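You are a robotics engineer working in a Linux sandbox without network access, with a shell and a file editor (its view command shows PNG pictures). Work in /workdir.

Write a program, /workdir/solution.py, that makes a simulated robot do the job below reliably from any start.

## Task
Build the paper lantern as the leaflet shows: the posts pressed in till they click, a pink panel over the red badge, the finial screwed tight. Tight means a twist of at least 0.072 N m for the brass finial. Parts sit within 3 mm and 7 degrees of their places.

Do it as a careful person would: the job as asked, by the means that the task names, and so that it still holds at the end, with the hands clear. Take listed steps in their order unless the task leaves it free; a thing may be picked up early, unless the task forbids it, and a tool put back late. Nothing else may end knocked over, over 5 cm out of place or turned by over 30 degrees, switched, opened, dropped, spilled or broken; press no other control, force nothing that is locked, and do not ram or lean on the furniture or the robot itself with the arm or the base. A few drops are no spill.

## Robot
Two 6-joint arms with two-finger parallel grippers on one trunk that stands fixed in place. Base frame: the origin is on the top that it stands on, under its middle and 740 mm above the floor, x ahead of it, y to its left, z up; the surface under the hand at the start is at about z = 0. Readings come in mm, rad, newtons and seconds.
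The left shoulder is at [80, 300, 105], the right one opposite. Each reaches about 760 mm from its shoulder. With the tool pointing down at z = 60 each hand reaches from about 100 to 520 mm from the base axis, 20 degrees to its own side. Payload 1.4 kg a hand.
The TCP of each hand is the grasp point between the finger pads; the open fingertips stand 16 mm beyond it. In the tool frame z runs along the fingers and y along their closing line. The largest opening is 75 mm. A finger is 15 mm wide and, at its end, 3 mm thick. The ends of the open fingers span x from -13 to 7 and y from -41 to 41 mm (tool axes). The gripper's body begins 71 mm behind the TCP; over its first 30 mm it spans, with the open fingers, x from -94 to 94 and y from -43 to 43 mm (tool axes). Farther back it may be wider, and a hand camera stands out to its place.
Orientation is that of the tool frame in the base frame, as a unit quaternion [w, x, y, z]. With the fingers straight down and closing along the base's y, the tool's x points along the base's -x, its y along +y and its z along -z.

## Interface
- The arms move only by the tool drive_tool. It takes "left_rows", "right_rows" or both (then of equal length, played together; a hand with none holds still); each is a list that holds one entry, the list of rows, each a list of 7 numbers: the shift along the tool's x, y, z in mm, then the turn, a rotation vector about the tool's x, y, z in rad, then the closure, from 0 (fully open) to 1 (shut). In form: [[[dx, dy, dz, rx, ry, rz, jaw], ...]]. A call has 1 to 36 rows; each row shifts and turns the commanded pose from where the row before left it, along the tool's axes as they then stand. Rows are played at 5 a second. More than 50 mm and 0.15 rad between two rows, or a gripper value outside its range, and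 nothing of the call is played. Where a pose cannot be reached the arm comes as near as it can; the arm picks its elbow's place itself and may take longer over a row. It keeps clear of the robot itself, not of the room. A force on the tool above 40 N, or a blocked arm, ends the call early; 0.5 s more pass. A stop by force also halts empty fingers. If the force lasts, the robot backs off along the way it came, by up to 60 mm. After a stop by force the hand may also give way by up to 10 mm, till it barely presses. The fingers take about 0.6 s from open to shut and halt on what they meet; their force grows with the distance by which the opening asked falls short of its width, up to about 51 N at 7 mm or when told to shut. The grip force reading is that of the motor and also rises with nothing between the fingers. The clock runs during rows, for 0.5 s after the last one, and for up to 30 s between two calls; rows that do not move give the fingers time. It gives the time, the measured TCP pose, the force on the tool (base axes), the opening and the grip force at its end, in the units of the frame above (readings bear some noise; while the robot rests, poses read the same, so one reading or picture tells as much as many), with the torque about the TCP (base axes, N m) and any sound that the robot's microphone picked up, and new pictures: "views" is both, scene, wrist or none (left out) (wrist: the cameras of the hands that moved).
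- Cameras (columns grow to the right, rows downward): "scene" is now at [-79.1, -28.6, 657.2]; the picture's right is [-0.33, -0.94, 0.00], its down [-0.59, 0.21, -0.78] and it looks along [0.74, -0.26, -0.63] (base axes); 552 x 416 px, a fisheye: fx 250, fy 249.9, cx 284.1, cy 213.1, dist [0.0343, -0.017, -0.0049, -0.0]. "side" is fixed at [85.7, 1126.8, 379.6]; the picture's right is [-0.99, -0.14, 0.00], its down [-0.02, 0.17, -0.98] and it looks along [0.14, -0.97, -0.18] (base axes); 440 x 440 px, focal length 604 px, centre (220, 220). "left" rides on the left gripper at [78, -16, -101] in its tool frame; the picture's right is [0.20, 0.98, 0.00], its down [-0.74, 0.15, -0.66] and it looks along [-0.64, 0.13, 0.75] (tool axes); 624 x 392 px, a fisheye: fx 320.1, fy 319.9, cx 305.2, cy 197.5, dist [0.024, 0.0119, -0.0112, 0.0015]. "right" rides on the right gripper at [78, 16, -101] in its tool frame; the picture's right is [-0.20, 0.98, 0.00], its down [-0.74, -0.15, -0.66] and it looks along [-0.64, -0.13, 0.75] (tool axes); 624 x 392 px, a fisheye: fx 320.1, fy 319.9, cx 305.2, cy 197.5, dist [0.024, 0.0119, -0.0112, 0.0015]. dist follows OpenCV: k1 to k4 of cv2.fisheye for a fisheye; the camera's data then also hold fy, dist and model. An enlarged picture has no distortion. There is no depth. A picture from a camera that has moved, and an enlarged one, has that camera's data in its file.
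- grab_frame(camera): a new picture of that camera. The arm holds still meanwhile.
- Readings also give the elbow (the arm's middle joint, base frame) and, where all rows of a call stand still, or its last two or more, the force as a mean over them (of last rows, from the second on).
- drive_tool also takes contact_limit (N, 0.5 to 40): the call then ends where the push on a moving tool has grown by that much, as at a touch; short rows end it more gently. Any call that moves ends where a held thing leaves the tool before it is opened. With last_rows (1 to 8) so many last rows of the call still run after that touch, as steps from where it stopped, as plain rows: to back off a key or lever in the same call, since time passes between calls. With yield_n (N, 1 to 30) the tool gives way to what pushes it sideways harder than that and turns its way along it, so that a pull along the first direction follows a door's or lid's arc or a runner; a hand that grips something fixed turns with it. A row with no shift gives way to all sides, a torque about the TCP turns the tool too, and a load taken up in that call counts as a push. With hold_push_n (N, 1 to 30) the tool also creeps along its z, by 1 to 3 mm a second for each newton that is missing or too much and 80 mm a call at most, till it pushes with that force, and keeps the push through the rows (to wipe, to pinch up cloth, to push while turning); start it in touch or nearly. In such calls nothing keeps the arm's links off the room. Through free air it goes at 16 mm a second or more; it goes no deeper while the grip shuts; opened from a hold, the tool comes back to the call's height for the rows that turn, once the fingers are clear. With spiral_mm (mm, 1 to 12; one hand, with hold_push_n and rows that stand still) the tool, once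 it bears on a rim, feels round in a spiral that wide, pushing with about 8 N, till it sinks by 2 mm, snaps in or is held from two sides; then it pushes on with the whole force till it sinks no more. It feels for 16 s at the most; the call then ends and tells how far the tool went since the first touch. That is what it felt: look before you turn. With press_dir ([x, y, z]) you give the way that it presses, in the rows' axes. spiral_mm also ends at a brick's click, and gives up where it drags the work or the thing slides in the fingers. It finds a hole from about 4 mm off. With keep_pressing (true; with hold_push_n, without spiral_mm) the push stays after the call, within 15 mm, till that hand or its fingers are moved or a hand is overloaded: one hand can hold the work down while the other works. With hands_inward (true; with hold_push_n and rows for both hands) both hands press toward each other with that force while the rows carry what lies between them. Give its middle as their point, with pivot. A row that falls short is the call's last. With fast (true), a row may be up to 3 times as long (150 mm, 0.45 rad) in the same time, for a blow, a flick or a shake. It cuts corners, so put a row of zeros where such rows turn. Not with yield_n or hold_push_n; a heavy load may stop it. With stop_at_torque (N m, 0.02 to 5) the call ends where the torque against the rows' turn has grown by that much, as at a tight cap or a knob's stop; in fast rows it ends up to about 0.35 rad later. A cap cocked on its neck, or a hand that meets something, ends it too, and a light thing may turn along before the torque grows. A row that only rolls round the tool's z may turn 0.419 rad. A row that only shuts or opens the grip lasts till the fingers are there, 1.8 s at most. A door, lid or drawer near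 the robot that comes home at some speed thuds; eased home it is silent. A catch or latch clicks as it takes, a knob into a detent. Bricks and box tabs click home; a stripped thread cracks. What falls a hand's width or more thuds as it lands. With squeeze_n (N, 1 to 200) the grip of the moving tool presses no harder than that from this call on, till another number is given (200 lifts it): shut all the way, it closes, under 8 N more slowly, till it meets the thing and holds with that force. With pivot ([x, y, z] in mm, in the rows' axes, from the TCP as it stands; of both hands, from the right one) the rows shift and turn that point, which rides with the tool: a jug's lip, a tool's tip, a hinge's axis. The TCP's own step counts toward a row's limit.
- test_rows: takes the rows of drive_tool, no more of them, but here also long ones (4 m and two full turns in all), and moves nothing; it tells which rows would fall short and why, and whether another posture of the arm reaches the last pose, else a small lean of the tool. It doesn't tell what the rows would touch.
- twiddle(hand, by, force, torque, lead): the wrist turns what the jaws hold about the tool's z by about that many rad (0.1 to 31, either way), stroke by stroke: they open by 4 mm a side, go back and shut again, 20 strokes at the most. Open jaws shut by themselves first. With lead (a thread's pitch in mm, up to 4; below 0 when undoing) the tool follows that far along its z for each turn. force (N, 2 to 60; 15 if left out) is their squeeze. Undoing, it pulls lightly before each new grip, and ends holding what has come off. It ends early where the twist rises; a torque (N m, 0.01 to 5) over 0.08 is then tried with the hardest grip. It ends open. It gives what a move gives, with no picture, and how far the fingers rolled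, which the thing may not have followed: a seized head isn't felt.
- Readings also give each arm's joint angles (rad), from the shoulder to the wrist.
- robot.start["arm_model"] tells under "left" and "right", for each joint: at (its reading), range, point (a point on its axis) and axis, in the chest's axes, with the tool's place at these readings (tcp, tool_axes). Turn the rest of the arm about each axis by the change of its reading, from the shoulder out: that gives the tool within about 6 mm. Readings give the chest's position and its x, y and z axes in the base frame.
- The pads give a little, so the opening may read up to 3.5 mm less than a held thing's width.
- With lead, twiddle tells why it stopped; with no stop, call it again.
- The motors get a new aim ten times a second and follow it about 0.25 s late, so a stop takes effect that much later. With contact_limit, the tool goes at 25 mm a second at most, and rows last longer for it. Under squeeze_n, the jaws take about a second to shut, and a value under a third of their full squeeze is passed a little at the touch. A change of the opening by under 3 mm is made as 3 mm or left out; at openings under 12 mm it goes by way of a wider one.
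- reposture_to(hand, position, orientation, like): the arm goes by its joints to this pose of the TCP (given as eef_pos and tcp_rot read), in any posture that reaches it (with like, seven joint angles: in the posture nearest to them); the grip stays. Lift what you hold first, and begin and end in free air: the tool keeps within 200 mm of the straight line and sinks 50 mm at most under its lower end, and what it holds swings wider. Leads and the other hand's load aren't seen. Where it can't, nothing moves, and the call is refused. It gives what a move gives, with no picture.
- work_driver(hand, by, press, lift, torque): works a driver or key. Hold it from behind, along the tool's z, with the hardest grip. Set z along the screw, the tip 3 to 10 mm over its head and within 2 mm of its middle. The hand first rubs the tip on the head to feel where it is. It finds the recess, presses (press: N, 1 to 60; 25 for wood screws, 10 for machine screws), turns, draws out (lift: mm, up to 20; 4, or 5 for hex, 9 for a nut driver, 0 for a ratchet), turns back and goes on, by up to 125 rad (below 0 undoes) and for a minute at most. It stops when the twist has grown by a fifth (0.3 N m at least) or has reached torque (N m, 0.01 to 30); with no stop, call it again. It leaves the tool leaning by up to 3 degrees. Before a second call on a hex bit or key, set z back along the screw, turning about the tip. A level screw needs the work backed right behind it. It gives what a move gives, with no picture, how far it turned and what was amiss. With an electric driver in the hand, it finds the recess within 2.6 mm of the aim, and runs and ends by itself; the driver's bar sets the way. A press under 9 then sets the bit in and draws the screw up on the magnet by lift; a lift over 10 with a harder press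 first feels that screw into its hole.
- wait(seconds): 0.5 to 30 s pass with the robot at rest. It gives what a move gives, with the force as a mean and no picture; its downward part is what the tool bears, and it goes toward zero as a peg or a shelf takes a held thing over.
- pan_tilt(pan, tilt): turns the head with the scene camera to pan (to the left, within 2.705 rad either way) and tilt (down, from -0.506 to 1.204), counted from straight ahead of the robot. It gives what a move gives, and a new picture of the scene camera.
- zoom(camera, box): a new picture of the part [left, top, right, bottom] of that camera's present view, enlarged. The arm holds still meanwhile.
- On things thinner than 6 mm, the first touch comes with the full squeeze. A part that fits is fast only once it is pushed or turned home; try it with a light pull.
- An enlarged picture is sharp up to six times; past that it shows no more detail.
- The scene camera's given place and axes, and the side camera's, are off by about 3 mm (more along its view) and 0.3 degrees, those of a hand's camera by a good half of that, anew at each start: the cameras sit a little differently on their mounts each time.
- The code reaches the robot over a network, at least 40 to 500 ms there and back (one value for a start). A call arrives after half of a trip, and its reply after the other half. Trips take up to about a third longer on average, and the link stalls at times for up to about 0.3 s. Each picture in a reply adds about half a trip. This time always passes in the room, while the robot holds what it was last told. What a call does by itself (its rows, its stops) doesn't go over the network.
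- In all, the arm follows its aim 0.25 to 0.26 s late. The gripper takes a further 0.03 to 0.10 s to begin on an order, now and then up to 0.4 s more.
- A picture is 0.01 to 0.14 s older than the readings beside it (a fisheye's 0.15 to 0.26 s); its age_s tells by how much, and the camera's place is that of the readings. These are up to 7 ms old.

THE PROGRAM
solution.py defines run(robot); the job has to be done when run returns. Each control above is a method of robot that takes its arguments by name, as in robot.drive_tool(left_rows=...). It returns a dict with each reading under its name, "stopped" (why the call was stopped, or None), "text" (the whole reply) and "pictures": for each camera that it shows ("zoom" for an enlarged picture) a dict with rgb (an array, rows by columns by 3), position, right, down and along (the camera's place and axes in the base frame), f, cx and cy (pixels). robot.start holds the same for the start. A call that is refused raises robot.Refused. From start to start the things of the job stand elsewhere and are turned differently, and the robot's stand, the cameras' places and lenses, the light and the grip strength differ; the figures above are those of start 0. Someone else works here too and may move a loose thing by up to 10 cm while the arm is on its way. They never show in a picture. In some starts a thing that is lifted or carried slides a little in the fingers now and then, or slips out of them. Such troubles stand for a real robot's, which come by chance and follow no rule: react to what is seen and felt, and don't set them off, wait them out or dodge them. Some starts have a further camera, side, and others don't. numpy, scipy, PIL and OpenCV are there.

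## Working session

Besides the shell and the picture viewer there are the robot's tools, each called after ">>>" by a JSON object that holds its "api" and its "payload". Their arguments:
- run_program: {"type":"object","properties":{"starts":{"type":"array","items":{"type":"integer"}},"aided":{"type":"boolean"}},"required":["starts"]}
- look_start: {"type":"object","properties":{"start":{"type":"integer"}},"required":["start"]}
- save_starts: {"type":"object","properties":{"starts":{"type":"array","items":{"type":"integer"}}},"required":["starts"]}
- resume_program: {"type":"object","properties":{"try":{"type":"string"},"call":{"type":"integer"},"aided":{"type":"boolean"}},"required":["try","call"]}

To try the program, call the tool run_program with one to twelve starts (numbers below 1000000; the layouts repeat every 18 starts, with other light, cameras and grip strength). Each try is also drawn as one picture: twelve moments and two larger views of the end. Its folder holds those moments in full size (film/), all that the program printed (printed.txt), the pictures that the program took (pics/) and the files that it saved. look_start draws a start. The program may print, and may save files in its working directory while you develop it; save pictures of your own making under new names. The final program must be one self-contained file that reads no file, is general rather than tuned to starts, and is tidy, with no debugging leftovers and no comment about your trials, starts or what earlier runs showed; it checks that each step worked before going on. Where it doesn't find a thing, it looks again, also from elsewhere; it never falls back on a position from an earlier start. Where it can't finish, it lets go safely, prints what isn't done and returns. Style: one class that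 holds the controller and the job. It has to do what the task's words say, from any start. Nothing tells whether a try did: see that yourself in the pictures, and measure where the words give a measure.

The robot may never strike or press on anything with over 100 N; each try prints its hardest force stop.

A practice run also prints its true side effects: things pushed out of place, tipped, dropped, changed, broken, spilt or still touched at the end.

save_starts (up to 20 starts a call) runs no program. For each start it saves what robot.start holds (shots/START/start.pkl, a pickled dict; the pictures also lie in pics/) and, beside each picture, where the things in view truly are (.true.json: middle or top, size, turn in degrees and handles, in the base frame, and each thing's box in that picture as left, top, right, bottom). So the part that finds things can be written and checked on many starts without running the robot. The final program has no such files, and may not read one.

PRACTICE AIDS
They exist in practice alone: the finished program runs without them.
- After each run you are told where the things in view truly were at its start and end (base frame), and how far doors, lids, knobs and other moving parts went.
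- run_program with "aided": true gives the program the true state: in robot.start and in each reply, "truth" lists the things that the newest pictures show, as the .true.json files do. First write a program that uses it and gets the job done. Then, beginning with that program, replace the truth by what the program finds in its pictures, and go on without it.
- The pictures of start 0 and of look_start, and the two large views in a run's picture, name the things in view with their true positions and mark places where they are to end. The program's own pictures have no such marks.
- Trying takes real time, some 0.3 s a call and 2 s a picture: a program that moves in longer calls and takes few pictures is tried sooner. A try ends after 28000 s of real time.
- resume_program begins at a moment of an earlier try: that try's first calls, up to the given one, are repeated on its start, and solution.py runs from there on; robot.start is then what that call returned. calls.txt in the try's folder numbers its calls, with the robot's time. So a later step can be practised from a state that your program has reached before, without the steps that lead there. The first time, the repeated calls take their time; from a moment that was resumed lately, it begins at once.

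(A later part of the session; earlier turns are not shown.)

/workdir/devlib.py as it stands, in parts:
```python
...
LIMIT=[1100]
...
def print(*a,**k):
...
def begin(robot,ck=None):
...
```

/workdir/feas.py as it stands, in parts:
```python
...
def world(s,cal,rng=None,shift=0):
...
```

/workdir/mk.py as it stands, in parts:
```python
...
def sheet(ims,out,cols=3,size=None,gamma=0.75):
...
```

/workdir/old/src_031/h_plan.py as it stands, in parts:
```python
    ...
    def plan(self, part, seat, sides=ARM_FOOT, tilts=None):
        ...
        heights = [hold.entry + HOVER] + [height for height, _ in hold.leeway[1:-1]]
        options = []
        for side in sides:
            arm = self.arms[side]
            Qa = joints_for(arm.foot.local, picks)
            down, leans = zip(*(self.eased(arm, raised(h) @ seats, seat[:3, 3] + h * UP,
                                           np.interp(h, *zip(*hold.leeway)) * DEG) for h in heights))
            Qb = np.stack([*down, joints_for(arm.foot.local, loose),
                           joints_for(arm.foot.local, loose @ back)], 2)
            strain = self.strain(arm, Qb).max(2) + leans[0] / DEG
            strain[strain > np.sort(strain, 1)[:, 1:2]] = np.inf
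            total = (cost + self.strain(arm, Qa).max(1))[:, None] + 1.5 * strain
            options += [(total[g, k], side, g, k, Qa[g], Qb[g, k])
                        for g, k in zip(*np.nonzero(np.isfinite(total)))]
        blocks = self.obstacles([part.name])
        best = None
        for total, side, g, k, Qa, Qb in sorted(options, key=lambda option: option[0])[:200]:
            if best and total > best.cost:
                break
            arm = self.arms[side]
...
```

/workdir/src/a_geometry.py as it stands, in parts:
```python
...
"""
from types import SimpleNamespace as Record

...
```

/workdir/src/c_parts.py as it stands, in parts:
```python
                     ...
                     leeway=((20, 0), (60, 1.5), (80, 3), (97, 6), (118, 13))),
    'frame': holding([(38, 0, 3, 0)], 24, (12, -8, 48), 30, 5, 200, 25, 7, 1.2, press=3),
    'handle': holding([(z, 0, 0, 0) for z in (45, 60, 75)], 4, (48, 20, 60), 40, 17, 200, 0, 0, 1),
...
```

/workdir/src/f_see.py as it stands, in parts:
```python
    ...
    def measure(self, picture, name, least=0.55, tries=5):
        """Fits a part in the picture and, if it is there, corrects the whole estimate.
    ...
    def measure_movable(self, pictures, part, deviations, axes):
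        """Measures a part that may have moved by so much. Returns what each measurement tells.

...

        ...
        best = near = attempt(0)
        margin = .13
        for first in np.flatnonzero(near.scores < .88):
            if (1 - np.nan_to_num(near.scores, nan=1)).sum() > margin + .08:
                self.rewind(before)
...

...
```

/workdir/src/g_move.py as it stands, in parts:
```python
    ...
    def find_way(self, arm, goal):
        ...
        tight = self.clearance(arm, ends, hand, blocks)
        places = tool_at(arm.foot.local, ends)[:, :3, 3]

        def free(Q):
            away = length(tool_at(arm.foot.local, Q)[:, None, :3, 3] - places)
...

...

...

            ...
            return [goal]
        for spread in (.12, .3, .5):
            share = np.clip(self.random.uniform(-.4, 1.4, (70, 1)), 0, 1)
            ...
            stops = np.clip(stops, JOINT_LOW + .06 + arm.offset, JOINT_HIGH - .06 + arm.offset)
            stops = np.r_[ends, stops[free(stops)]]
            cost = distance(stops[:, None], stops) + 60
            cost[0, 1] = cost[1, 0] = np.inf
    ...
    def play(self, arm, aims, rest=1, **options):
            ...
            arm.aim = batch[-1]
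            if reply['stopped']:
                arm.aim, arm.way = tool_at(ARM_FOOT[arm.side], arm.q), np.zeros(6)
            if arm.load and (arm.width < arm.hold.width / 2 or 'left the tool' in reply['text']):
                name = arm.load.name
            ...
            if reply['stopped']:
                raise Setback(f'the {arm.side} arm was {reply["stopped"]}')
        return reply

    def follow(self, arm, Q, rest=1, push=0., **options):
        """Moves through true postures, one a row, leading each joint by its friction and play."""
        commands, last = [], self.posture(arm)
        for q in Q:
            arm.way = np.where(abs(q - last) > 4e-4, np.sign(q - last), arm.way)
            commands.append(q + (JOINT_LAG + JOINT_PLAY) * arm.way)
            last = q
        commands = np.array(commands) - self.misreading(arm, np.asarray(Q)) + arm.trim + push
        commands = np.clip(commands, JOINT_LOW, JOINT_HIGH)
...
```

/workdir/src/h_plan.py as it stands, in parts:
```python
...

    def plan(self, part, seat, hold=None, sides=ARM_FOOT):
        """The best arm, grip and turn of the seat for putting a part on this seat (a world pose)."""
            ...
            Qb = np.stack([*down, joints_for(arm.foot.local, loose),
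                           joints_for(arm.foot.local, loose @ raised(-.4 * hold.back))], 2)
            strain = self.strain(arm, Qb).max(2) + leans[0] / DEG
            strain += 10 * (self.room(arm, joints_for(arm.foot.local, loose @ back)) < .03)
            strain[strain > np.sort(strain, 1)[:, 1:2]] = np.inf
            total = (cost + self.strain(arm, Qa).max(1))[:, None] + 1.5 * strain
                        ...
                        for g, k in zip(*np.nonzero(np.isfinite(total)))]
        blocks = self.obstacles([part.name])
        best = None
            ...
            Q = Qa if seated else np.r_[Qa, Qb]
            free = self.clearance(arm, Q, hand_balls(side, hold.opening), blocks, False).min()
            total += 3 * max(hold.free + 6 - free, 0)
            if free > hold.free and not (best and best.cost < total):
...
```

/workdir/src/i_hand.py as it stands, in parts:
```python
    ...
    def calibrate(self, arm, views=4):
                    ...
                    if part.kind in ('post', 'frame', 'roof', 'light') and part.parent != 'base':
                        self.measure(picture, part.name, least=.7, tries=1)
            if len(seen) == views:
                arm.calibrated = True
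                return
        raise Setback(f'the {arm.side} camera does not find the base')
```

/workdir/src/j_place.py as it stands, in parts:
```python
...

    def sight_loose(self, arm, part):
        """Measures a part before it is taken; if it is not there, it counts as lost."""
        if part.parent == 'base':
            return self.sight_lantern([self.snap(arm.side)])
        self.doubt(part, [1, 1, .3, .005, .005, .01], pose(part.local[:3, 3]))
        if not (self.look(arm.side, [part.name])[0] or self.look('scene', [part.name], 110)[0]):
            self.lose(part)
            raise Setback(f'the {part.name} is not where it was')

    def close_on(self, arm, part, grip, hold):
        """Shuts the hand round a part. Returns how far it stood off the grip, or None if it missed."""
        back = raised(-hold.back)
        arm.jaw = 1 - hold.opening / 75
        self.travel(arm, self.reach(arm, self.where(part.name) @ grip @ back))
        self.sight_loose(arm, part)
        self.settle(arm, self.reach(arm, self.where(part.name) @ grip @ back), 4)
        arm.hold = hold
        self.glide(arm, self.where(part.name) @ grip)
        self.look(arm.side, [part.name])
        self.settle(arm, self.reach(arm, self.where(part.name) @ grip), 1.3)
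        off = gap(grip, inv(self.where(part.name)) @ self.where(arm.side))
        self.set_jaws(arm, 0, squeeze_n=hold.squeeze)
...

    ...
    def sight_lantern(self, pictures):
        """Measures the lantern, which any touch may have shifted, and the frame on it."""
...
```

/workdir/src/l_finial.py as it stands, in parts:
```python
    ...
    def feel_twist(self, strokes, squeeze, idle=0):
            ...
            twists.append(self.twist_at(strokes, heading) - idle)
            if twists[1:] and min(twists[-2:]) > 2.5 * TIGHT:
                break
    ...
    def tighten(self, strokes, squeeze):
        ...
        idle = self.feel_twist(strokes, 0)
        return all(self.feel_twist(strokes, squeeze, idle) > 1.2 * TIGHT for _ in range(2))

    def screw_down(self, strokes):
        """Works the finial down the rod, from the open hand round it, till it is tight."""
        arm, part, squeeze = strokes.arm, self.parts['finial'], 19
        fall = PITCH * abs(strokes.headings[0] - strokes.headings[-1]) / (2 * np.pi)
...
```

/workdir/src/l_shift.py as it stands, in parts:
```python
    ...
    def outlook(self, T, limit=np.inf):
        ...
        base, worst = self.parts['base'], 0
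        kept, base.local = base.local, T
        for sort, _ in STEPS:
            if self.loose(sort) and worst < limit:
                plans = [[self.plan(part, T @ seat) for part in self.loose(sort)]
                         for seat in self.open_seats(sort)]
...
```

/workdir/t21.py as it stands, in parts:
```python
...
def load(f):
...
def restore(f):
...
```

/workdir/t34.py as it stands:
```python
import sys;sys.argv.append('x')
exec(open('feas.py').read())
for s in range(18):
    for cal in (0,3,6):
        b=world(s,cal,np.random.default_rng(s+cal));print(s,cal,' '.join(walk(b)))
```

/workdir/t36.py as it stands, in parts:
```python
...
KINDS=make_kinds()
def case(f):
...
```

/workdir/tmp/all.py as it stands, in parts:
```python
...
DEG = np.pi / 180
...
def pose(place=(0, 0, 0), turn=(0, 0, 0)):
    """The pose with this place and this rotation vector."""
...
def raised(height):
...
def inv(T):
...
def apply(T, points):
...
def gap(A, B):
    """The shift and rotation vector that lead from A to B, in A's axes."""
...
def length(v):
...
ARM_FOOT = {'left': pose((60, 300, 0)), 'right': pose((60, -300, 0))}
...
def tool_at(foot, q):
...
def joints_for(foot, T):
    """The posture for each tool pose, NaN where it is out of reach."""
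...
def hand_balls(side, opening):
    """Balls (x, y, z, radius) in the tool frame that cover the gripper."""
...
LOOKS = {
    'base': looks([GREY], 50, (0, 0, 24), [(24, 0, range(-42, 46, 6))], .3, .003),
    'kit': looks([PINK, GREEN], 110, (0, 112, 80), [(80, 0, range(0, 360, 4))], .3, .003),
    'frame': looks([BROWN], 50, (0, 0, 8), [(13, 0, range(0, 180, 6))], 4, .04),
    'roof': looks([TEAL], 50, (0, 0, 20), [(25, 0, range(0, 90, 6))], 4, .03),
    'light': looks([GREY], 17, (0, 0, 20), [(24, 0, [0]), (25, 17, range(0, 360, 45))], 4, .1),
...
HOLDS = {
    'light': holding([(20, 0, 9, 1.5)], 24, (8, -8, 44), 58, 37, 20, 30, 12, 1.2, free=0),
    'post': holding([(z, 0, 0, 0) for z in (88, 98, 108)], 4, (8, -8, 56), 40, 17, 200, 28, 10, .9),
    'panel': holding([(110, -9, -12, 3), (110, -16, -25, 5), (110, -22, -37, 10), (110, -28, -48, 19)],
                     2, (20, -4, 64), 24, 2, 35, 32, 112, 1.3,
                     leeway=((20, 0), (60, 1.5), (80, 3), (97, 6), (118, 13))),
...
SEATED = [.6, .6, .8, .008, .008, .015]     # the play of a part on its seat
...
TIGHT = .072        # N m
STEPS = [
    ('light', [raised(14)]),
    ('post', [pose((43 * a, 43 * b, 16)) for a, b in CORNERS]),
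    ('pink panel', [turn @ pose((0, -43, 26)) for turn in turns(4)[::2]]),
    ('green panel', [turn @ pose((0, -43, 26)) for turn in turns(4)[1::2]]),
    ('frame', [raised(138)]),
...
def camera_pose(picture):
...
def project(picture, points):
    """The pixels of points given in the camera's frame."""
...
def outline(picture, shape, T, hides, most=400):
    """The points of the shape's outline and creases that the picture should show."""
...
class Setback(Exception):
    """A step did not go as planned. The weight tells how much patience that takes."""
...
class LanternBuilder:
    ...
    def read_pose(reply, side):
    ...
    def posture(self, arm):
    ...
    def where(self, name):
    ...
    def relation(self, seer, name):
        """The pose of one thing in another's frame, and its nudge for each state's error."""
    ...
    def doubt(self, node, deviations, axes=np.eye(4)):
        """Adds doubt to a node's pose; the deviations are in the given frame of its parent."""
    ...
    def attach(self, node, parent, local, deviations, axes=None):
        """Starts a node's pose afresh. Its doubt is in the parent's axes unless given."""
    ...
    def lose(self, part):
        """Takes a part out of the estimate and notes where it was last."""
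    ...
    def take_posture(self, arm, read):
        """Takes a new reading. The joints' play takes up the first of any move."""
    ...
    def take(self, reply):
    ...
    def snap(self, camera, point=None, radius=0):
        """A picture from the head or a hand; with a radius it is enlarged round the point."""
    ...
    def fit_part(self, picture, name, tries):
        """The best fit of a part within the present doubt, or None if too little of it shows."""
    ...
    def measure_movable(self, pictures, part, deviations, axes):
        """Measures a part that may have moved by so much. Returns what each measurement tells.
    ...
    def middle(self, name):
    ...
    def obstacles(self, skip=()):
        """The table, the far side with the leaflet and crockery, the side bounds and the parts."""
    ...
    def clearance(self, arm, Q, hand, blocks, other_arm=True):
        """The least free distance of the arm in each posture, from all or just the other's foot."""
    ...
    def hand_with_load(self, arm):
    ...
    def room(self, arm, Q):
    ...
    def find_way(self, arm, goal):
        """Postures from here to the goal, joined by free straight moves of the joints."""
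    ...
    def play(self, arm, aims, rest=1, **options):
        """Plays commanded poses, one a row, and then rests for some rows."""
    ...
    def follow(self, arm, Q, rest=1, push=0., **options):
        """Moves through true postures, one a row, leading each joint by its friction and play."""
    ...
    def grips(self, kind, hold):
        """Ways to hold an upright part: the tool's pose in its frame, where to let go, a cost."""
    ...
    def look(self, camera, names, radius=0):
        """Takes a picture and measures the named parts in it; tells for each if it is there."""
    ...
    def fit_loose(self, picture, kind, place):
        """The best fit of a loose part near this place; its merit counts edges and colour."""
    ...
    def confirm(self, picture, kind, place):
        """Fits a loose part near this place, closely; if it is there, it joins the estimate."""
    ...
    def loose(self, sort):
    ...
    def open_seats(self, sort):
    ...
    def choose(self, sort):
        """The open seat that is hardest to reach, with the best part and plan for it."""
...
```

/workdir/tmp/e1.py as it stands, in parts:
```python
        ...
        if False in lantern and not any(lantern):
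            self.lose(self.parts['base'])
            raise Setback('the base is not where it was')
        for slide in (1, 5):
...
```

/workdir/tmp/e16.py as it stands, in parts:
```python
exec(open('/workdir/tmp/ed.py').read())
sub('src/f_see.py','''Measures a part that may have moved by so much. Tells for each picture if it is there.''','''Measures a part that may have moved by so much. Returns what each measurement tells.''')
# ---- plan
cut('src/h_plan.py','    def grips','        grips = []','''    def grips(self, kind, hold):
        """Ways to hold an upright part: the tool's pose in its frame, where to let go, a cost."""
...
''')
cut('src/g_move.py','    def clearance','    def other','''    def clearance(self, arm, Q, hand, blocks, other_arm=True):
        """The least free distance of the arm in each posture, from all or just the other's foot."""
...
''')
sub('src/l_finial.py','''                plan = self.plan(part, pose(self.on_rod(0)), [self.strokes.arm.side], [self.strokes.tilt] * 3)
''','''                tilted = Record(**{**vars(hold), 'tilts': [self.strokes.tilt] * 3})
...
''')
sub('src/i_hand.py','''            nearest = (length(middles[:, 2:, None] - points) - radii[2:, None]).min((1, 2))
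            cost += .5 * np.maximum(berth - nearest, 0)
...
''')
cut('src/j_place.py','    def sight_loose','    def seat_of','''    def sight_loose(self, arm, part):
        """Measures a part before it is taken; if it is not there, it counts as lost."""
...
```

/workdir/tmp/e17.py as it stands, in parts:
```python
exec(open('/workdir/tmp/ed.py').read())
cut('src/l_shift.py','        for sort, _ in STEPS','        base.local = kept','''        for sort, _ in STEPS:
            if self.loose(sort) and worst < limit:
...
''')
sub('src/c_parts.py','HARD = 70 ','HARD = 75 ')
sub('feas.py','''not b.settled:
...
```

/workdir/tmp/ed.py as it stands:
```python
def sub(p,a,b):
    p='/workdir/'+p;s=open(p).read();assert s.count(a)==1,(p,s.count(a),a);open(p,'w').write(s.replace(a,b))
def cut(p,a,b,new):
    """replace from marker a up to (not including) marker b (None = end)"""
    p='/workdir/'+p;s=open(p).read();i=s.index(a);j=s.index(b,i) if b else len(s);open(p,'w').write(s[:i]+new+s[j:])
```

```bash
cd /workdir && cat > tmp/e18.py <<'E'
exec(open('/workdir/tmp/ed.py').read())
cut('src/j_place.py','    def sight_loose','    def close_on','''    def sight_loose(self, arm, part):
        """Measures a part before it is taken; if it is not there, it counts as lost."""
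        picture, before = self.snap(arm.side), self.where(part.name)
        if part.parent == 'base':
            return self.sight_lantern([picture])
        if part.kind == 'finial':
            place = self.middle(part.name) * [1, 1, 0]
            fit = self.fit_loose(picture, part.kind, place)
            if fit and fit.merit > .85 and fit.T[:3, 2] @ before[:3, 2] < .8:
                self.confirm(picture, part.kind, place)
        axes = pose(part.local[:3, 3])
        self.doubt(part, [1, 1, .3, .005, .005, .01], axes)
        if not (any(self.measure_movable([picture], part, [5, 5, 2, .02, .02, .15], axes))
                or self.look('scene', [part.name], 110)[0]):
            self.lose(part)
            raise Setback(f'the {part.name} is not where it was')
        moved = gap(before, self.where(part.name))
        if length(moved[:3]) > 12 or length(moved[3:]) > .2:
            raise Setback(f'the {part.name} lies otherwise than it seemed', weight=.5)

''')
E
python tmp/e18.py; cat > t39.py <<'E'
exec(open('t36.py').read().split("if __name__")[0])
ims=[]
for f in sorted(glob.glob('cases/loose_*')):
    b,c=case(f)
    if (c['name']=='finial')!=(sys.argv[1]=='f') or f[-7:-4] in('395','399','412','416','429','433'):continue
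    arm=b.arms[c['side']];pic=c['pictures'][0];pic['node']=c['side']+' camera';name=c['name']
    b.take_posture(arm,camera_pose(pic)@inv(arm.mount));b.snap=lambda *a:pic;b.look=lambda *a:[False]
    T0=b.where(name);sh=KINDS[b.parts[name].kind].shape;A=b.relation(pic['node'],name)[0];r='';m0=b.middle(name)
    try:b.sight_loose(arm,b.parts[name])
    except Setback as e:r=e
    B=b.relation(pic['node'],name)[0];fit=name in b.parts and b.fit_part(pic,name,1)
    d=gap(T0,b.where(name))
    if name!='finial' and not r and length(d[:3])<3 and length(d[3:])<.03 and fit.score>.65:continue
    u=project(pic,apply(A,sh.middle)).astype(int).clip(0,[600,380])
    im=cv2.resize((255*(pic['rgb']/255.)**.6).astype(np.uint8),None,fx=2,fy=2,interpolation=cv2.INTER_CUBIC)
    for T,col in((A,(255,0,0)),(B,(0,255,0))):
        l=outline(pic,sh,T,nothing,2000)
        for p in l.pixels[l.firm]:cv2.circle(im,tuple(np.round((p+.5)*2-.5).astype(int)),0,col,-1)
    w=90 if name=='finial' else 200
    im=np.pad(im,((200,200),(200,200),(0,0)));ims.append(im[u[1]*2+200-w:u[1]*2+200+w,u[0]*2+200-w:u[0]*2+200+w])
    print(len(ims)-1,f[15:-4],name,fit and 'score %.2f'%fit.score,'d',apply(b.where(name),sh.middle)-m0,'ang %.0f'%(length(d[3:])/DEG),r)
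sheet(ims,'tmp/s%s.png'%sys.argv[1],8 if sys.argv[1]=='f' else 4,gamma=1)
E
python t39.py f; python t39.py o;grep -E "SHIFT|FAIL|Error|line" tmp/t34.txt; cat tmp/base4.txt
```

```text
0 _start110_373 finial score 0.68 d [ 3.77 -4.22 -5.17] ang 1 
1 _start110_391 finial score 0.86 d [-0.88 -0.71 -0.11] ang 0 
2 _start111_325 finial score 0.74 d [ 3.76 -1.58 -3.93] ang 1 
3 _start111_329 finial score 0.48 d [ 0.45 -0.09 -0.08] ang 0 
4 _start111_345 finial score 0.55 d [  5.75 -18.65   3.55] ang 179 the finial lies otherwise than it seemed
5 _start111_348 finial score 0.55 d [  4.69 -15.51  -5.48] ang 179 the finial lies otherwise than it seemed
6 _start111_377 finial False d [0. 0. 0.] ang 0 the finial is not where it was
7 _start111_382 finial False d [0. 0. 0.] ang 0 the finial is not where it was
8 _start111_446 finial score 0.49 d [-2.65  0.4   3.27] ang 1 
9 _start111_466 finial score 0.76 d [ 0.08 -0.21 -0.02] ang 0 
10 _start115_353 finial score 0.72 d [ 3.09 -3.2  -3.69] ang 0 
11 _start115_369 finial score 0.86 d [-0.32  0.34 -0.04] ang 0 
12 _start119_324 finial False d [0. 0. 0.] ang 0 the finial is not where it was
13 _start119_343 finial score 0.87 d [-2.64  0.73 -0.06] ang 0 
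14 _start120_466 finial score 0.81 d [ 2.27 -2.49 -2.99] ang 1 
15 _start120_485 finial score 0.90 d [ 0.7  -0.03 -0.  ] ang 0 
16 _start120_498 finial score 0.89 d [-1.02  0.03 -0.13] ang 0 
17 _start121_387 finial score 0.79 d [ 1.83 -4.49 -2.82] ang 0 
18 _start121_391 finial score 0.58 d [ 0.   -0.92  0.09] ang 0 
19 _start121_408 finial score 0.84 d [-1.21  0.47 -0.05] ang 0 
20 _start122_346 finial score 0.79 d [ 2.61 -4.69 -4.56] ang 1 
21 _start122_365 finial score 0.87 d [-0.01  0.3  -0.04] ang 0 
22 _start123_352 finial score 0.59 d [2.69 4.63 0.96] ang 2 
23 _start123_361 finial score 0.60 d [-1.25  0.96  1.49] ang 0 
24 _start123_376 finial score 0.87 d [-0.27  0.49 -0.08] ang 0 
25 _start123_379 finial score 0.66 d [-0.4   0.08 -0.15] ang 0 
26 _start124_372 finial score 0.73 d [ 1.09 -2.82 -2.71] ang 4 
27 _start124_380 finial score 0.67 d [ 1.13 -2.14 -2.39] ang 0 
28 _start125_309 finial score 0.59 d [-1.64 -0.83 -0.12] ang 6 
29 _start125_316 finial score 0.69 d [ 1.03 -2.1  -2.6 ] ang 0 
30 _start125_336 finial score 0.89 d [-0.39  0.65 -0.04] ang 0 
0 _start110_055 post 1 score 0.64 d [-0.26 -0.42 -0.08] ang 0 
1 _start110_190 pink panel 1 score 0.82 d [ 1.85 -0.09 -0.02] ang 2 
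2 _start110_246 green panel 3 score 0.77 d [ 1.8  -0.15 -0.04] ang 2 
3 _start110_275 green panel 4 score 0.78 d [ 2.08 -0.25 -0.06] ang 2 
4 _start111_085 post 3 score 0.58 d [-0.48  0.12 -0.03] ang 0 
5 _start111_088 post 3 score 0.60 d [ 0.53  0.4  -0.07] ang 0 
6 _start111_135 post 4 score 0.60 d [-0.64  0.59 -0.16] ang 0 
7 _start111_160 pink panel 1 score 0.81 d [ 1.93 -0.37 -0.02] ang 2 
8 _start111_184 pink panel 2 score 0.80 d [ 2.37 -0.49 -0.06] ang 3 
9 _start111_212 green panel 3 score 0.79 d [ 1.41 -0.39 -0.04] ang 2 
10 _start111_241 green panel 4 score 0.85 d [ 1.77 -0.35 -0.04] ang 2 
11 _start115_196 pink panel 2 score 0.80 d [ 2.07  0.36 -0.  ] ang 2 
12 _start115_221 pink panel 1 score 0.91 d [ 1.96  0.3  -0.01] ang 2 
13 _start115_246 green panel 3 score 0.79 d [ 2.15  0.01 -0.03] ang 2 
14 _start115_274 green panel 4 score 0.81 d [ 1.47  0.29 -0.02] ang 2 
15 _start117_192 pink panel 1 score 0.66 d [ 2.77  0.25 -0.03] ang 2 
16 _start117_196 pink panel 1 False d [0. 0. 0.] ang 0 the pink panel 1 is not where it was
17 _start119_173 pink panel 1 score 0.78 d [ 0.78  0.29 -0.02] ang 2 
18 _start120_281 pink panel 1 score 0.83 d [ 2.16 -0.3  -0.03] ang 2 
19 _start120_310 pink panel 2 score 0.83 d [ 1.98 -0.23 -0.04] ang 2 
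20 _start120_347 green panel 3 score 0.82 d [ 1.62 -0.09 -0.03] ang 2 
21 _start121_208 pink panel 1 score 0.80 d [0.84 0.44 0.  ] ang 2 
22 _start122_189 pink panel 1 score 0.85 d [ 1.39 -0.03 -0.02] ang 2 
23 _start122_212 pink panel 2 score 0.82 d [ 1.84 -0.05 -0.02] ang 2 
24 _start122_236 green panel 3 score 0.77 d [ 1.56 -0.03 -0.01] ang 2 
25 _start122_263 green panel 4 score 0.82 d [ 1.77 -0.18 -0.04] ang 2 
26 _start123_181 pink panel 2 score 0.77 d [ 1.51 -0.23  0.02] ang 2 
27 _start123_204 pink panel 1 score 0.83 d [ 1.9  -0.1   0.03] ang 2 
28 _start123_228 green panel 3 score 0.76 d [ 1.48 -0.01 -0.04] ang 2 
29 _start123_258 green panel 4 score 0.79 d [ 1.96 -0.18 -0.04] ang 2 
30 _start124_183 pink panel 1 score 0.87 d [ 1.42 -0.2   0.02] ang 2 
31 _start124_209 pink panel 2 score 0.81 d [ 1.68 -0.35 -0.01] ang 2 
32 _start125_159 pink panel 1 score 0.84 d [ 1.63  0.06 -0.01] ang 2 
33 _start125_183 pink panel 2 score 0.81 d [ 1.83 -0.14 -0.01] ang 2 
4 base [ 228. -207.] r0/24 r8/21 r8/3 r12/11 SHIFT[[-25.5 -25.5   0.4] l48 z45 c3 cpu15] r20/24 l52/52 l44/39 r24/32 l44/76 r28/18 r36/20 up:r/11 rod:r28/35
14 base [ 368. -209.] r8/22 r8/6 r12/9 r16/18 SHIFT[[-25.5 -25.5  -0.4] r48 z45 c5 cpu14] r28/34 r28/20 r40/30 r28/41 r48/52 r16/6 r32/18 up:r/11 rod:r24/27
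15 base [374. -60.] r8/17 r20/21 r20/21 r28/29 SHIFT[[ 25.5 -25.5   0.4] r48 z45 c1 cpu10] l20/21 l40/42 l40/42 r40/30 r48/41 r12/46 r28/15 up:r/94 rod:r28/29
0 base [ 343. -148.] r8/18 r8/4 r8/5 r16/15 SHIFT[[-25.5 -25.5  -0.4] r48 z45 c6 cpu12] r24/29 r28/15 r32/26 r28/27 r48/50 r16/6 r32/19 up:r/42 rod:r20/25
```

View /workdir/tmp/sf.png

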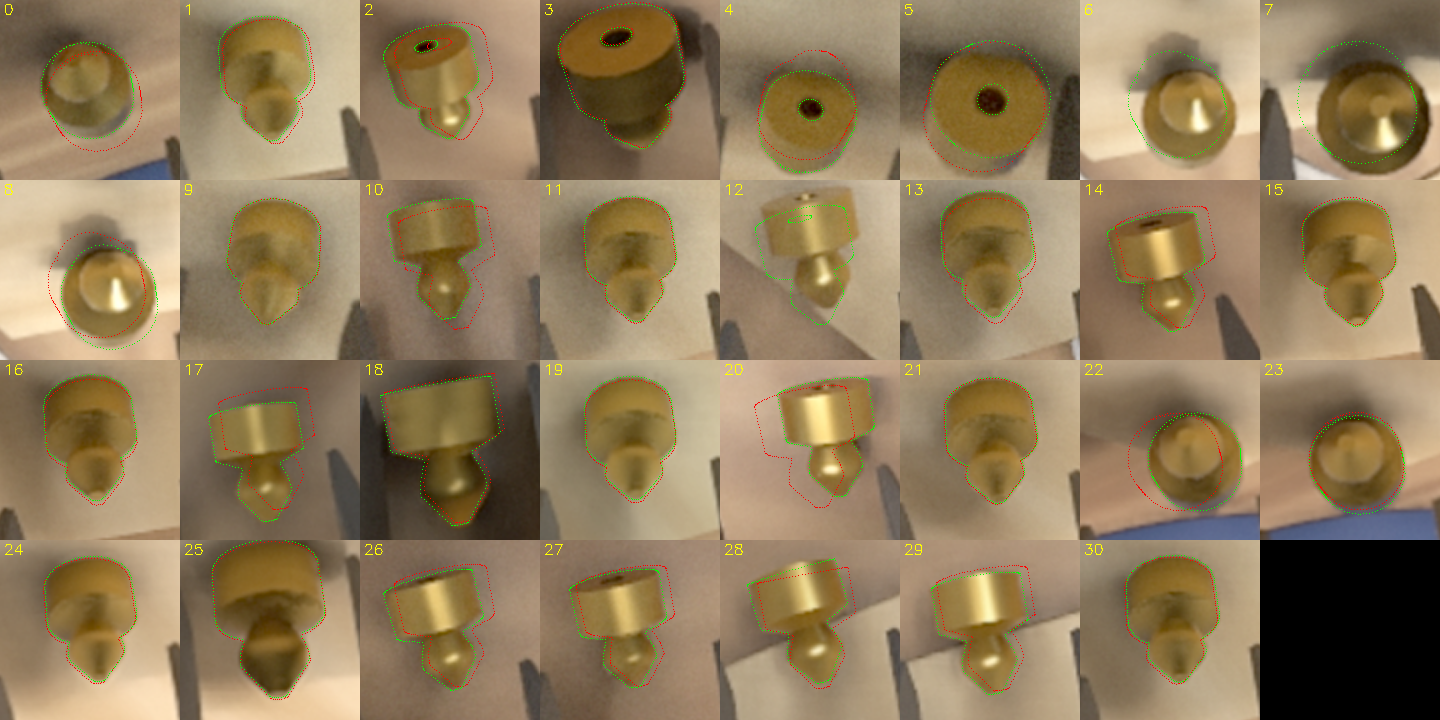

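```bash
cd /workdir && cat > tmp/e19.py <<'E'
exec(open('/workdir/tmp/ed.py').read())
cut('src/j_place.py','    def sight_loose','    def close_on','''    def sight_loose(self, arm, part):
        """Measures a part before it is taken; if it is not there, it counts as lost."""
        picture, before = self.snap(arm.side), self.where(part.name)
        if part.parent == 'base':
            return self.sight_lantern([picture])
        place, axes = self.middle(part.name) * [1, 1, 0], pose(part.local[:3, 3])
        fit = part.kind == 'finial' and self.fit_loose(picture, part.kind, place)
        turned_round = fit and fit.merit > .85 and fit.T[:3, 2] @ before[:3, 2] < .8
        self.doubt(part, [1, 1, .3, .005, .005, .01], axes)
        if not turned_round and any(self.measure_movable([picture], part, [5, 5, 2, .02, .02, .15], axes)):
            moved = gap(before, self.where(part.name))
            if length(moved[:3]) < 12 and length(moved[3:]) < .2:
                return
        elif not (part.kind in LOOKS and self.confirm(picture, part.kind, place)):
            if self.look('scene', [part.name], 110)[0]:
                return
            self.lose(part)
        raise Setback(f'the {part.name} is not where it was', weight=1 if self.lost else .5)

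''')
sub('src/f_see.py','''        margin = .13
''','''        margin = .13 if any(near.seen) else .05
''')
sub('src/f_see.py',"> margin + .08:","> .2:")
# ---- out of reach
sub('src/g_move.py','''            if reply['stopped']:
                arm.aim, arm.way = tool_at(ARM_FOOT[arm.side], arm.q), np.zeros(6)
''','''            short = not reply['stopped'] and 'out of reach' in reply['text']
            if reply['stopped'] or short:
                arm.aim, arm.way = tool_at(ARM_FOOT[arm.side], arm.q), np.zeros(6)
            if short:
                self.aim_at_reading(arm, reply)
''')
sub('src/g_move.py','''                raise Setback(f'the {arm.side} arm was {reply["stopped"]}')
        return reply
''','''                raise Setback(f'the {arm.side} arm was {reply["stopped"]}')
            if short:
                raise Setback(f'the {arm.side} arm cannot go all the way')
        return reply

    def aim_at_reading(self, arm, reply):
        """Makes the commanded pose, unknown after a row that fell short, the measured one."""
        read = [[float(v) for v in reply[f'{arm.side}_{key}']] for key in ('eef_pos', 'tcp_rot', 'joint angles')]
        with suppress(self.robot.Refused):
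            self.take(self.robot.reposture_to(hand=arm.side, position=read[0], orientation=read[1], like=read[2]))
''')
sub('src/a_geometry.py','from types import','from contextlib import suppress\nfrom types import')
# ---- calibrate
sub('src/i_hand.py','''                        self.measure(picture, part.name, least=.7, tries=1)
''','''                        self.measure(picture, part.name, least=.7, tries=1)
            else:
                self.sight_lantern([self.snap('scene', self.middle('base'), 140)])
''')
sub('src/i_hand.py','''        raise Setback(f'the {arm.side} camera does''','''        self.lose(self.parts['base'])
        raise Setback(f'the {arm.side} camera does''')
# ---- find_way
sub('src/g_move.py',"for spread in (.12, .3, .5):","for spread in (.12, .3, .5, .2, .4, .7):")
# ---- tightening
sub('src/l_finial.py','> 2.5 * TIGHT','> 3 * TIGHT')
sub('src/l_finial.py','> 1.2 * TIGHT','> 2 * TIGHT')
sub('src/l_finial.py',"self.parts['finial'], 19","self.parts['finial'], 32")
E
python tmp/e19.py; python t39.py f | grep -v "ang [0-2] $"; grep -E "SHIFT|FAIL|Error|line" tmp/t34.txt; cat tmp/base4.txt; grep -h -B3 -A3 "no free way" runs/031_start117/log.txt | cut -c1-200 | head -40; grep -h "FEEL\|TEST" runs/031_start11[05]/log.txt | cut -c1-200
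```

```text
4 _start111_345 finial score 0.56 d [  5.72 -18.56   3.53] ang 179 the finial is not where it was
5 _start111_348 finial score 0.54 d [  4.82 -15.76  -5.51] ang 179 the finial is not where it was
6 _start111_377 finial score 0.71 d [-1.3  12.88 -0.57] ang 6 the finial is not where it was
7 _start111_382 finial score 0.56 d [-2.39  4.24  2.74] ang 3 
26 _start124_372 finial score 0.73 d [ 1.09 -2.82 -2.71] ang 4 
28 _start125_309 finial score 0.59 d [-1.64 -0.83 -0.12] ang 6 
6 0 r8/12 r8/2 r8/4 r16/14 SHIFT[[-36.    0.   -0.4] l48 z45 c3 cpu16] r24/28 r32/19 r36/27 r36/22 r44/44 r16/4 r48/45
9 0 l28/49 l8/0 l8/0 l8/1 l8/3 SHIFT[[36.  -0.   0.4] r48 z45 c5 cpu7] l20/36 l20/37 l28/11 l24/7 l16/6 l32/21
9 3 l32/48 l8/0 l8/0 l8/1 SHIFT[[-25.5  25.5  -0.4] l48 z45 c2 cpu8] l8/4 l20/35 l24/40 l28/11 l24/7 l16/5 l32/21
9 6 l36/51 l8/1 l8/1 l8/1 SHIFT[[-25.5  25.5  -0.4] l48 z45 c1 cpu8] l12/9 l20/42 l24/52 l32/16 l28/11 l20/9 l36/26
10 3 r8/15 r16/17 l16/18 l12/17 SHIFT[[ 25.5 -25.5  -0. ] l48 z45 c5 cpu13] l12/13 r40/32 l32/25 r44/41 l32/39 r8/41 r32/18
15 3 r8/13 l12/11 r16/16 r24/27 SHIFT[[-25.5 -25.5  -0.4] l48 z45 c3 cpu12] l16/15 r32/25 l28/19 r40/33 r56/62 r8/43 r32/22
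15 6 r8/14 l12/14 r20/19 l28/30 SHIFT[[ 0.   0.  -0.4] r48 z45 c5 cpu10] l20/20 r40/32 l36/30 r52/47 r60/69 r16/37 r36/24
4 base [ 228. -207.] r0/24 r8/21 r8/3 r12/11 SHIFT[[-25.5 -25.5   0.4] l48 z45 c3 cpu15] r20/24 l52/52 l44/39 r24/32 l44/76 r28/18 r36/20 up:r/11 rod:r28/35
14 base [ 368. -209.] r8/22 r8/6 r12/9 r16/18 SHIFT[[-25.5 -25.5  -0.4] r48 z45 c5 cpu14] r28/34 r28/20 r40/30 r28/41 r48/52 r16/6 r32/18 up:r/11 rod:r24/27
15 base [374. -60.] r8/17 r20/21 r20/21 r28/29 SHIFT[[ 25.5 -25.5   0.4] r48 z45 c1 cpu10] l20/21 l40/42 l40/42 r40/30 r48/41 r12/46 r28/15 up:r/94 rod:r28/29
0 base [ 343. -148.] r8/18 r8/4 r8/5 r16/15 SHIFT[[-25.5 -25.5  -0.4] r48 z45 c6 cpu12] r24/29 r28/15 r32/26 r28/27 r48/50 r16/6 r32/19 up:r/42 rod:r20/25
1 base [ 261. -145.] r8/13 r8/4 r12/11 r20/22 SHIFT[[-36.    0.   -0.4] l48 z45 c3 cpu13] l36/39 r32/18 r32/23 r44/39 r52/57 r16/5 r36/23 up:r/16 rod:r24/27
2 base [ 324. -146.] r8/14 r12/10 r16/16 r24/27 SHIFT[[-36.    0.   -0.4] l48 z45 c4 cpu13] r40/44 r40/33 l40/35 r32/24 r56/62 r16/5 r32/20 up:r/26 rod:r20/25
5 base [253. 246.] r40/57 l8/3 l8/0 l8/1 SHIFT[[25.5 25.5  0.4] r48 z45 c10 cpu5] l8/5 l28/31 l20/31 l32/18 l28/15 l16/5 l36/26 up:r/153 rod:l24/29
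6 base [ 177. -142.] r8/12 r12/21 r16/12 r20/18 SHIFT[[-36.   0.   0.] l48 z45 c2 cpu11] l20/22 l36/25 l32/19 r24/53 r48/69 r24/12 r48/47 up:r/26 rod:r32/34
   #201 t343 l move 16 at 10.5 773.5 213.4 qerr 3.2 -24.6 42.0 -13.9 1.3 -1.0 way [ 1  1 -1  1  1  1] trim 0.8 0.4 -5.1 4.1 0.8 -0.7 off -0.9 -4.5 -1.0 F 1.9 -7.0 -4.0 w 24.0
   #202 t343 see scene pink panel 1 True sc 0.90 sh 1117 su 1 d -0.1 -0.5 -0.1 | -2.0 -0.1 -0.4 cpu 0.05
#202 t343 === pick pink panel 1 left tilt 12 z 57
=== PRINT no free way for the left arm
#202 t343 === pick pink panel 1 left tilt 12 z 57
=== PRINT no free way for the left arm
#202 t343 === pick pink panel 1 left tilt 12 z 57
=== PRINT no free way for the left arm
#202 t343 === pick pink panel 1 left tilt 12 z 57
=== PRINT no free way for the left arm
#202 t343 === pick pink panel 1 left tilt 12 z 57
=== PRINT no free way for the left arm
#202 t343 === pick pink panel 1 left tilt 12 z 57
   #203 t379 l move 21 at 83.7 470.5 398.1 qerr -46.2 -12.7 18.5 32.5 -40.4 -51.7 way [-1 -1  1 -1 -1 -1] trim 0.5 0.2 -3.1 2.4 0.5 -0.4 off 0.5 -1.6 -5.8 F -0.7 2.2 -4.8 w 24.0
   #204 t384 l move 20 at 228.2 491.7 110.5 qerr -3.3 -0.3 14.0 -17.1 -1.9 -2.4 way [ 1  1  1  1  1 -1] trim 0.3 0.1 -1.8 1.5 0.3 -0.2 off 1.0 0.1 -3.5 F -0.4 -0.3 0.8 w 24.0
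#563 t1034    FEEL 0 0.089 
#573 t1044    FEEL 19 0.155 [(' base', -93.0, 0, 13.0), (' roof', -4.0, 0, 167.0), ('inial', 145.0, 0, 207.0)]
#583 t1054    FEEL 19 0.103 [(' base', -93.0, 0, 13.0), (' roof', -4.0, 0, 167.0), ('inial', 143.0, 0, 207.0)]
#584 t1054 TEST begin [(' base', -93.0, 0, 13.0), (' roof', -4.0, 0, 167.0), ('inial', 143.0, 0, 207.0)]
#584 t1054 TEST squeeze 7
#594 t1064    FEEL 7 -0.855 [(' base', -93.0, 0, 13.0), (' roof', -4.0, 0, 167.0), ('inial', 143.0, 0, 207.0)]
#594 t1064 TEST squeeze 10
#604 t1074    FEEL 10 -0.794 [(' base', -93.0, 0, 13.0), (' roof', -4.0, 0, 167.0), ('inial', 143.0, 0, 207.0)]
#604 t1074 TEST squeeze 14
#614 t1084    FEEL 14 -0.815 [(' base', -93.0, 0, 13.0), (' roof', -4.0, 0, 167.0), ('inial', 143.0, 0, 207.0)]
#614 t1084 TEST squeeze 45
#624 t1094    FEEL 45 -0.630 [(' base', -122.0, 0, 13.0), (' roof', -33.0, 0, 167.0), ('inial', 110.0, 0, 207.0)]
#533 t1055    FEEL 0 0.097 
#543 t1066    FEEL 19 0.119 [(' base', -76.0, 0, 13.0), (' roof', -77.0, 0, 167.0), ('inial', -140.0, 0, 207.0)]
#553 t1077    FEEL 19 0.121 [(' base', -76.0, 0, 13.0), (' roof', -77.0, 0, 167.0), ('inial', -140.0, 0, 207.0)]
#554 t1077 TEST begin [(' base', -76.0, 0, 13.0), (' roof', -77.0, 0, 167.0), ('inial', -140.0, 0, 207.0)]
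#554 t1077 TEST squeeze 7
#564 t1089    FEEL 7 -0.817 [(' base', -76.0, 0, 13.0), (' roof', -77.0, 0, 167.0), ('inial', -140.0, 0, 207.0)]
#564 t1089 TEST squeeze 10
#574 t1101    FEEL 10 -0.816 [(' base', -76.0, 0, 13.0), (' roof', -77.0, 0, 167.0), ('inial', -140.0, 0, 207.0)]
#574 t1101 TEST squeeze 14
#584 t1112    FEEL 14 -0.805 [(' base', -76.0, 0, 13.0), (' roof', -77.0, 0, 167.0), ('inial', -140.0, 0, 207.0)]
#584 t1112 TEST squeeze 45
#594 t1123    FEEL 45 -0.610 [(' base', -99.0, 0, 13.0), (' roof', -100.0, 0, 167.0), ('inial', -165.0, 0, 207.0)]
```

```bash
cd /workdir && cat > tmp/e20.py <<'E'
exec(open('/workdir/tmp/ed.py').read())
sub('src/l_finial.py','> 3 * TIGHT','> 2.3 * TIGHT')
sub('src/l_finial.py','> 2 * TIGHT','> 1.7 * TIGHT')
sub('src/l_finial.py',"self.parts['finial'], 32","self.parts['finial'], 28")
E
python tmp/e20.py; ls runs/031_start117/*.pkl; cat > t40.py <<'E'
exec(open('t21.py').read())
b=restore('runs/031_start117/ck_post4.pkl');L=pickle.load(open('runs/031_start117/log.pkl','rb'))
b.take(L[200][3]);arm=b.arms['left'];arm.jaw=1-24/75
part=b.parts['pink panel 1']
G=[g for g,_,_ in b.grips('panel',HOLDS['panel']) if abs(np.arccos(-g[2,2])/DEG-12)<1 and abs(g[2,3]-57)<2]
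for g in G:
    q=joints_for(arm.foot.local,b.where(part.name)@g@raised(-50))
    if not b.room(arm,q)>0:continue
    print(q,b.posture(arm),b.clearance(arm,np.array([b.posture(arm),q]),b.hand_with_load(arm),b.obstacles()))
    for k in range(6):
        t0=time.process_time()
        try:w=b.find_way(arm,q);print(len(w),time.process_time()-t0)
        except Setback as e:print(e,time.process_time()-t0)
E
python t40.py
```

```text
runs/031_start117/ck_end.pkl
runs/031_start117/ck_light.pkl
runs/031_start117/ck_lost198.pkl
runs/031_start117/ck_pinkpanel1.pkl
runs/031_start117/ck_post1.pkl
runs/031_start117/ck_post2.pkl
runs/031_start117/ck_post3.pkl
runs/031_start117/ck_post4.pkl
runs/031_start117/log.pkl
[ 0.85 -0.06  1.91  1.15 -0.15 -0.73] [ 1.65  0.53  0.84  1.19  0.   -0.  ] [105.85  11.  ]
2 1.6585678190000002
2 7.600543548
no free way for the left arm 15.331063016
2 1.539812658999999
2 5.486819228999998
2 1.6252448289999961
```

```bash
cd /workdir && cat > tmp/e21.py <<'E'
exec(open('/workdir/tmp/ed.py').read())
sub('src/g_move.py','''        places = tool_at(arm.foot.local, ends)[:, :3, 3]

''','''        tools = tool_at(arm.foot.local, ends)
        places = tools[:, :3, 3]

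''')
sub('src/g_move.py','''        for spread in (.12''','''        exits = joints_for(arm.foot.local, np.concatenate(
            [raised(up) @ tools @ raised(-back) for up, back in ((50, 0), (0, 50), (100, 0), (30, 80))]))
        exits = exits[self.room(arm, exits) > .02]
        for spread in (.12''')
sub('src/g_move.py','''            stops = np.r_[ends, stops[free(stops)]]
''','''            stops = np.r_[exits, stops]
            stops = np.r_[ends, stops[free(stops)]]
''')
E
python tmp/e21.py; python t40.py; cat tmp/base4.txt | tail -n +9
```

```text
[ 0.85 -0.06  1.91  1.15 -0.15 -0.73] [ 1.65  0.53  0.84  1.19  0.   -0.  ] [105.85  11.  ]
2 0.80826559
2 0.7787545200000001
2 0.8351643800000002
2 0.6744835990000002
2 0.5710425200000002
2 0.5446407500000001
9 base [247. 198.] r32/46 l8/0 l8/0 l8/1 SHIFT[[-25.5  25.5  -0.4] r48 z45 c5 cpu8] l12/8 l20/42 l24/50 l32/18 l28/16 l20/9 l40/31 up:r/16 rod:l28/31
10 base [262. -51.] r8/14 r16/17 l16/15 l8/6 l16/13 l32/29 l28/19 r40/33 SHIFT[[-25.5 -25.5  -0.4] r48 z45 c5 cpu5] l32/41 r8/41 r24/11 up:r/16 rod:r20/25
11 base [ 258. -205.] r8/13 r12/7 r16/15 r20/22 l28/31 r32/19 SHIFT[[-25.5 -25.5  -0.4] l48 z45 c4 cpu5] r44/34 l48/42 l44/48 r20/11 r32/16 up:r/16 rod:r28/31
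13 base [ 263. -201.] r8/18 r8/6 r16/12 r20/27 SHIFT[[-36.   -0.   -0.4] l48 z45 c5 cpu15] r32/36 r36/29 r40/37 r36/32 r56/66 r20/10 r52/44 up:r/10 rod:r28/31
```

```bash
cd /workdir && pkill -f t35.py; cat > t41.py <<'E'
import sys;sys.argv.append('x')
exec(open('feas.py').read())
for s,cal in((6,0),(9,0),(10,3),(15,3),(15,6)):
    b=world(s,cal,np.random.default_rng(s+cal))
    for sort in ['light']+['post']*3:
        plan,part,seat=b.choose(sort);part.seat=seat;b.attach(part,'base',seat,SEATED)
    print(s,cal,[(sort,[[ (lambda p:p and '%s%.0f'%(p.arm.side[0],p.cost))(b.plan(part,b.where('base')@seat)) for part in b.loose(sort)] for seat in b.open_seats(sort)]) for sort,_ in STEPS[1:]])
E
python t41.py
```

```text
6 0 [('post', [['r27']]), ('pink panel', [['l37', 'l37'], ['l41', 'l41']]), ('green panel', [['r8', None], ['r8', None]]), ('frame', [['r5']]), ('roof', [['r41']])]
9 0 [('post', [['l3']]), ('pink panel', [['l68', 'l74'], ['l51', 'l57']]), ('green panel', [['l5', 'l6'], ['l5', 'l6']]), ('frame', [['l5']]), ('roof', [['l16']])]
10 3 [('post', [['l13']]), ('pink panel', [['l27', 'l25'], ['r32', 'r51']]), ('green panel', [['r40', 'l70'], ['l30', 'l34']]), ('frame', [[None]]), ('roof', [['r19']])]
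15 3 [('post', [['l16']]), ('pink panel', [['l27', 'l26'], ['l30', 'l30']]), ('green panel', [['r29', None], ['r30', None]]), ('frame', [[None]]), ('roof', [['r14']])]
15 6 [('post', [['l20']]), ('pink panel', [['l32', 'l30'], ['l37', 'l36']]), ('green panel', [['r42', None], ['r44', None]]), ('frame', [['r17']]), ('roof', [['r14']])]
```

```bash
cd /workdir && cat > tmp/e22.py <<'E'
exec(open('/workdir/tmp/ed.py').read())
sub('src/h_plan.py','hold=None, sides=ARM_FOOT):','hold=None, sides=ARM_FOOT, gone=()):')
sub('src/h_plan.py','self.obstacles([part.name])','self.obstacles([part.name, *gone])')
sub('src/h_plan.py','''                           joints_for(arm.foot.local, loose @ raised(-.4 * hold.back))], 2)
            strain = self.strain(arm, Qb).max(2) + leans[0] / DEG
            strain += 10 * (self.room(arm, joints_for(arm.foot.local, loose @ back)) < .03)
''','''                           joints_for(arm.foot.local, loose @ back)], 2)
            strain = self.strain(arm, Qb)
            strain = np.minimum(strain.max(2), strain[..., :-1].max(2) + 10) + leans[0] / DEG
''')
sub('src/h_plan.py','''            free = self.clearance(arm, Q, hand_balls(side, hold.opening), blocks, False).min()
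''','''            free = np.nanmin(self.clearance(arm, Q, hand_balls(side, hold.opening), blocks, False))
''')
sub('src/c_parts.py','''25, 7, 1.2, press=3),''','''25, 7, 1.2, press=3,
                     leeway=((3, 0), (13, 3))),''')
sub('src/l_shift.py','''        kept, base.local = base.local, T
''','''        kept, base.local = base.local, T
        gone = [name for name, part in self.parts.items() if part.parent == 'kit']
''')
sub('src/l_shift.py','self.plan(part, T @ seat) for','self.plan(part, T @ seat, gone=gone) for')
E
python tmp/e22.py; python t41.py; (timeout 1500 python t35.py base 3 > tmp/base4.txt 2>&1 &) ; (timeout 1500 python -u t34.py > tmp/t34.txt 2>&1 &); cat > ex12.py <<'E'
LIMIT[0]=20
def run(robot):
    b=begin(robot);arm=b.arms['left']
    def rd(t):print(t,b.robot.last['left_eef_pos'],b.robot.last['left_tcp_rot'],b.robot.last['clock'],'aim',arm.aim[:3,3])
    r=b.follow(arm,b.posture(arm)-np.linspace(0,.3,5)[1:,None]*[0,1,0,0,0,0]);rd('lift')
    b.aim_at_reading(arm,r);rd('repost');print(b.robot.last['text'][:900])
    arm.aim=b.read_pose(r,'left');b.play(arm,[]);rd('still')
    A=arm.aim
    for d in (-30,0,-30,0):b.play(arm,[raised(d)@A]);rd('z%d'%d)
E
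./build.sh ex12.py
```

```text
6 0 [('post', [['r27']]), ('pink panel', [['l37', 'l37'], ['l41', 'l41']]), ('green panel', [['r8', None], ['r9', None]]), ('frame', [['r9']]), ('roof', [['r41']])]
9 0 [('post', [['l3']]), ('pink panel', [['l68', 'l74'], ['l51', 'l57']]), ('green panel', [['l5', 'l6'], ['l5', 'l6']]), ('frame', [['l9']]), ('roof', [['l16']])]
10 3 [('post', [['l13']]), ('pink panel', [['l27', 'l25'], ['r32', 'l51']]), ('green panel', [['r41', 'l70'], ['l30', 'l34']]), ('frame', [['r50']]), ('roof', [['r19']])]
15 3 [('post', [['l16']]), ('pink panel', [['l27', 'l26'], ['l30', 'l30']]), ('green panel', [['r29', None], ['r30', None]]), ('frame', [['r54']]), ('roof', [['r14']])]
15 6 [('post', [['l20']]), ('pink panel', [['l32', 'l30'], ['l37', 'l36']]), ('green panel', [['r42', None], ['r44', None]]), ('frame', [['r21']]), ('roof', [['r14']])]
```

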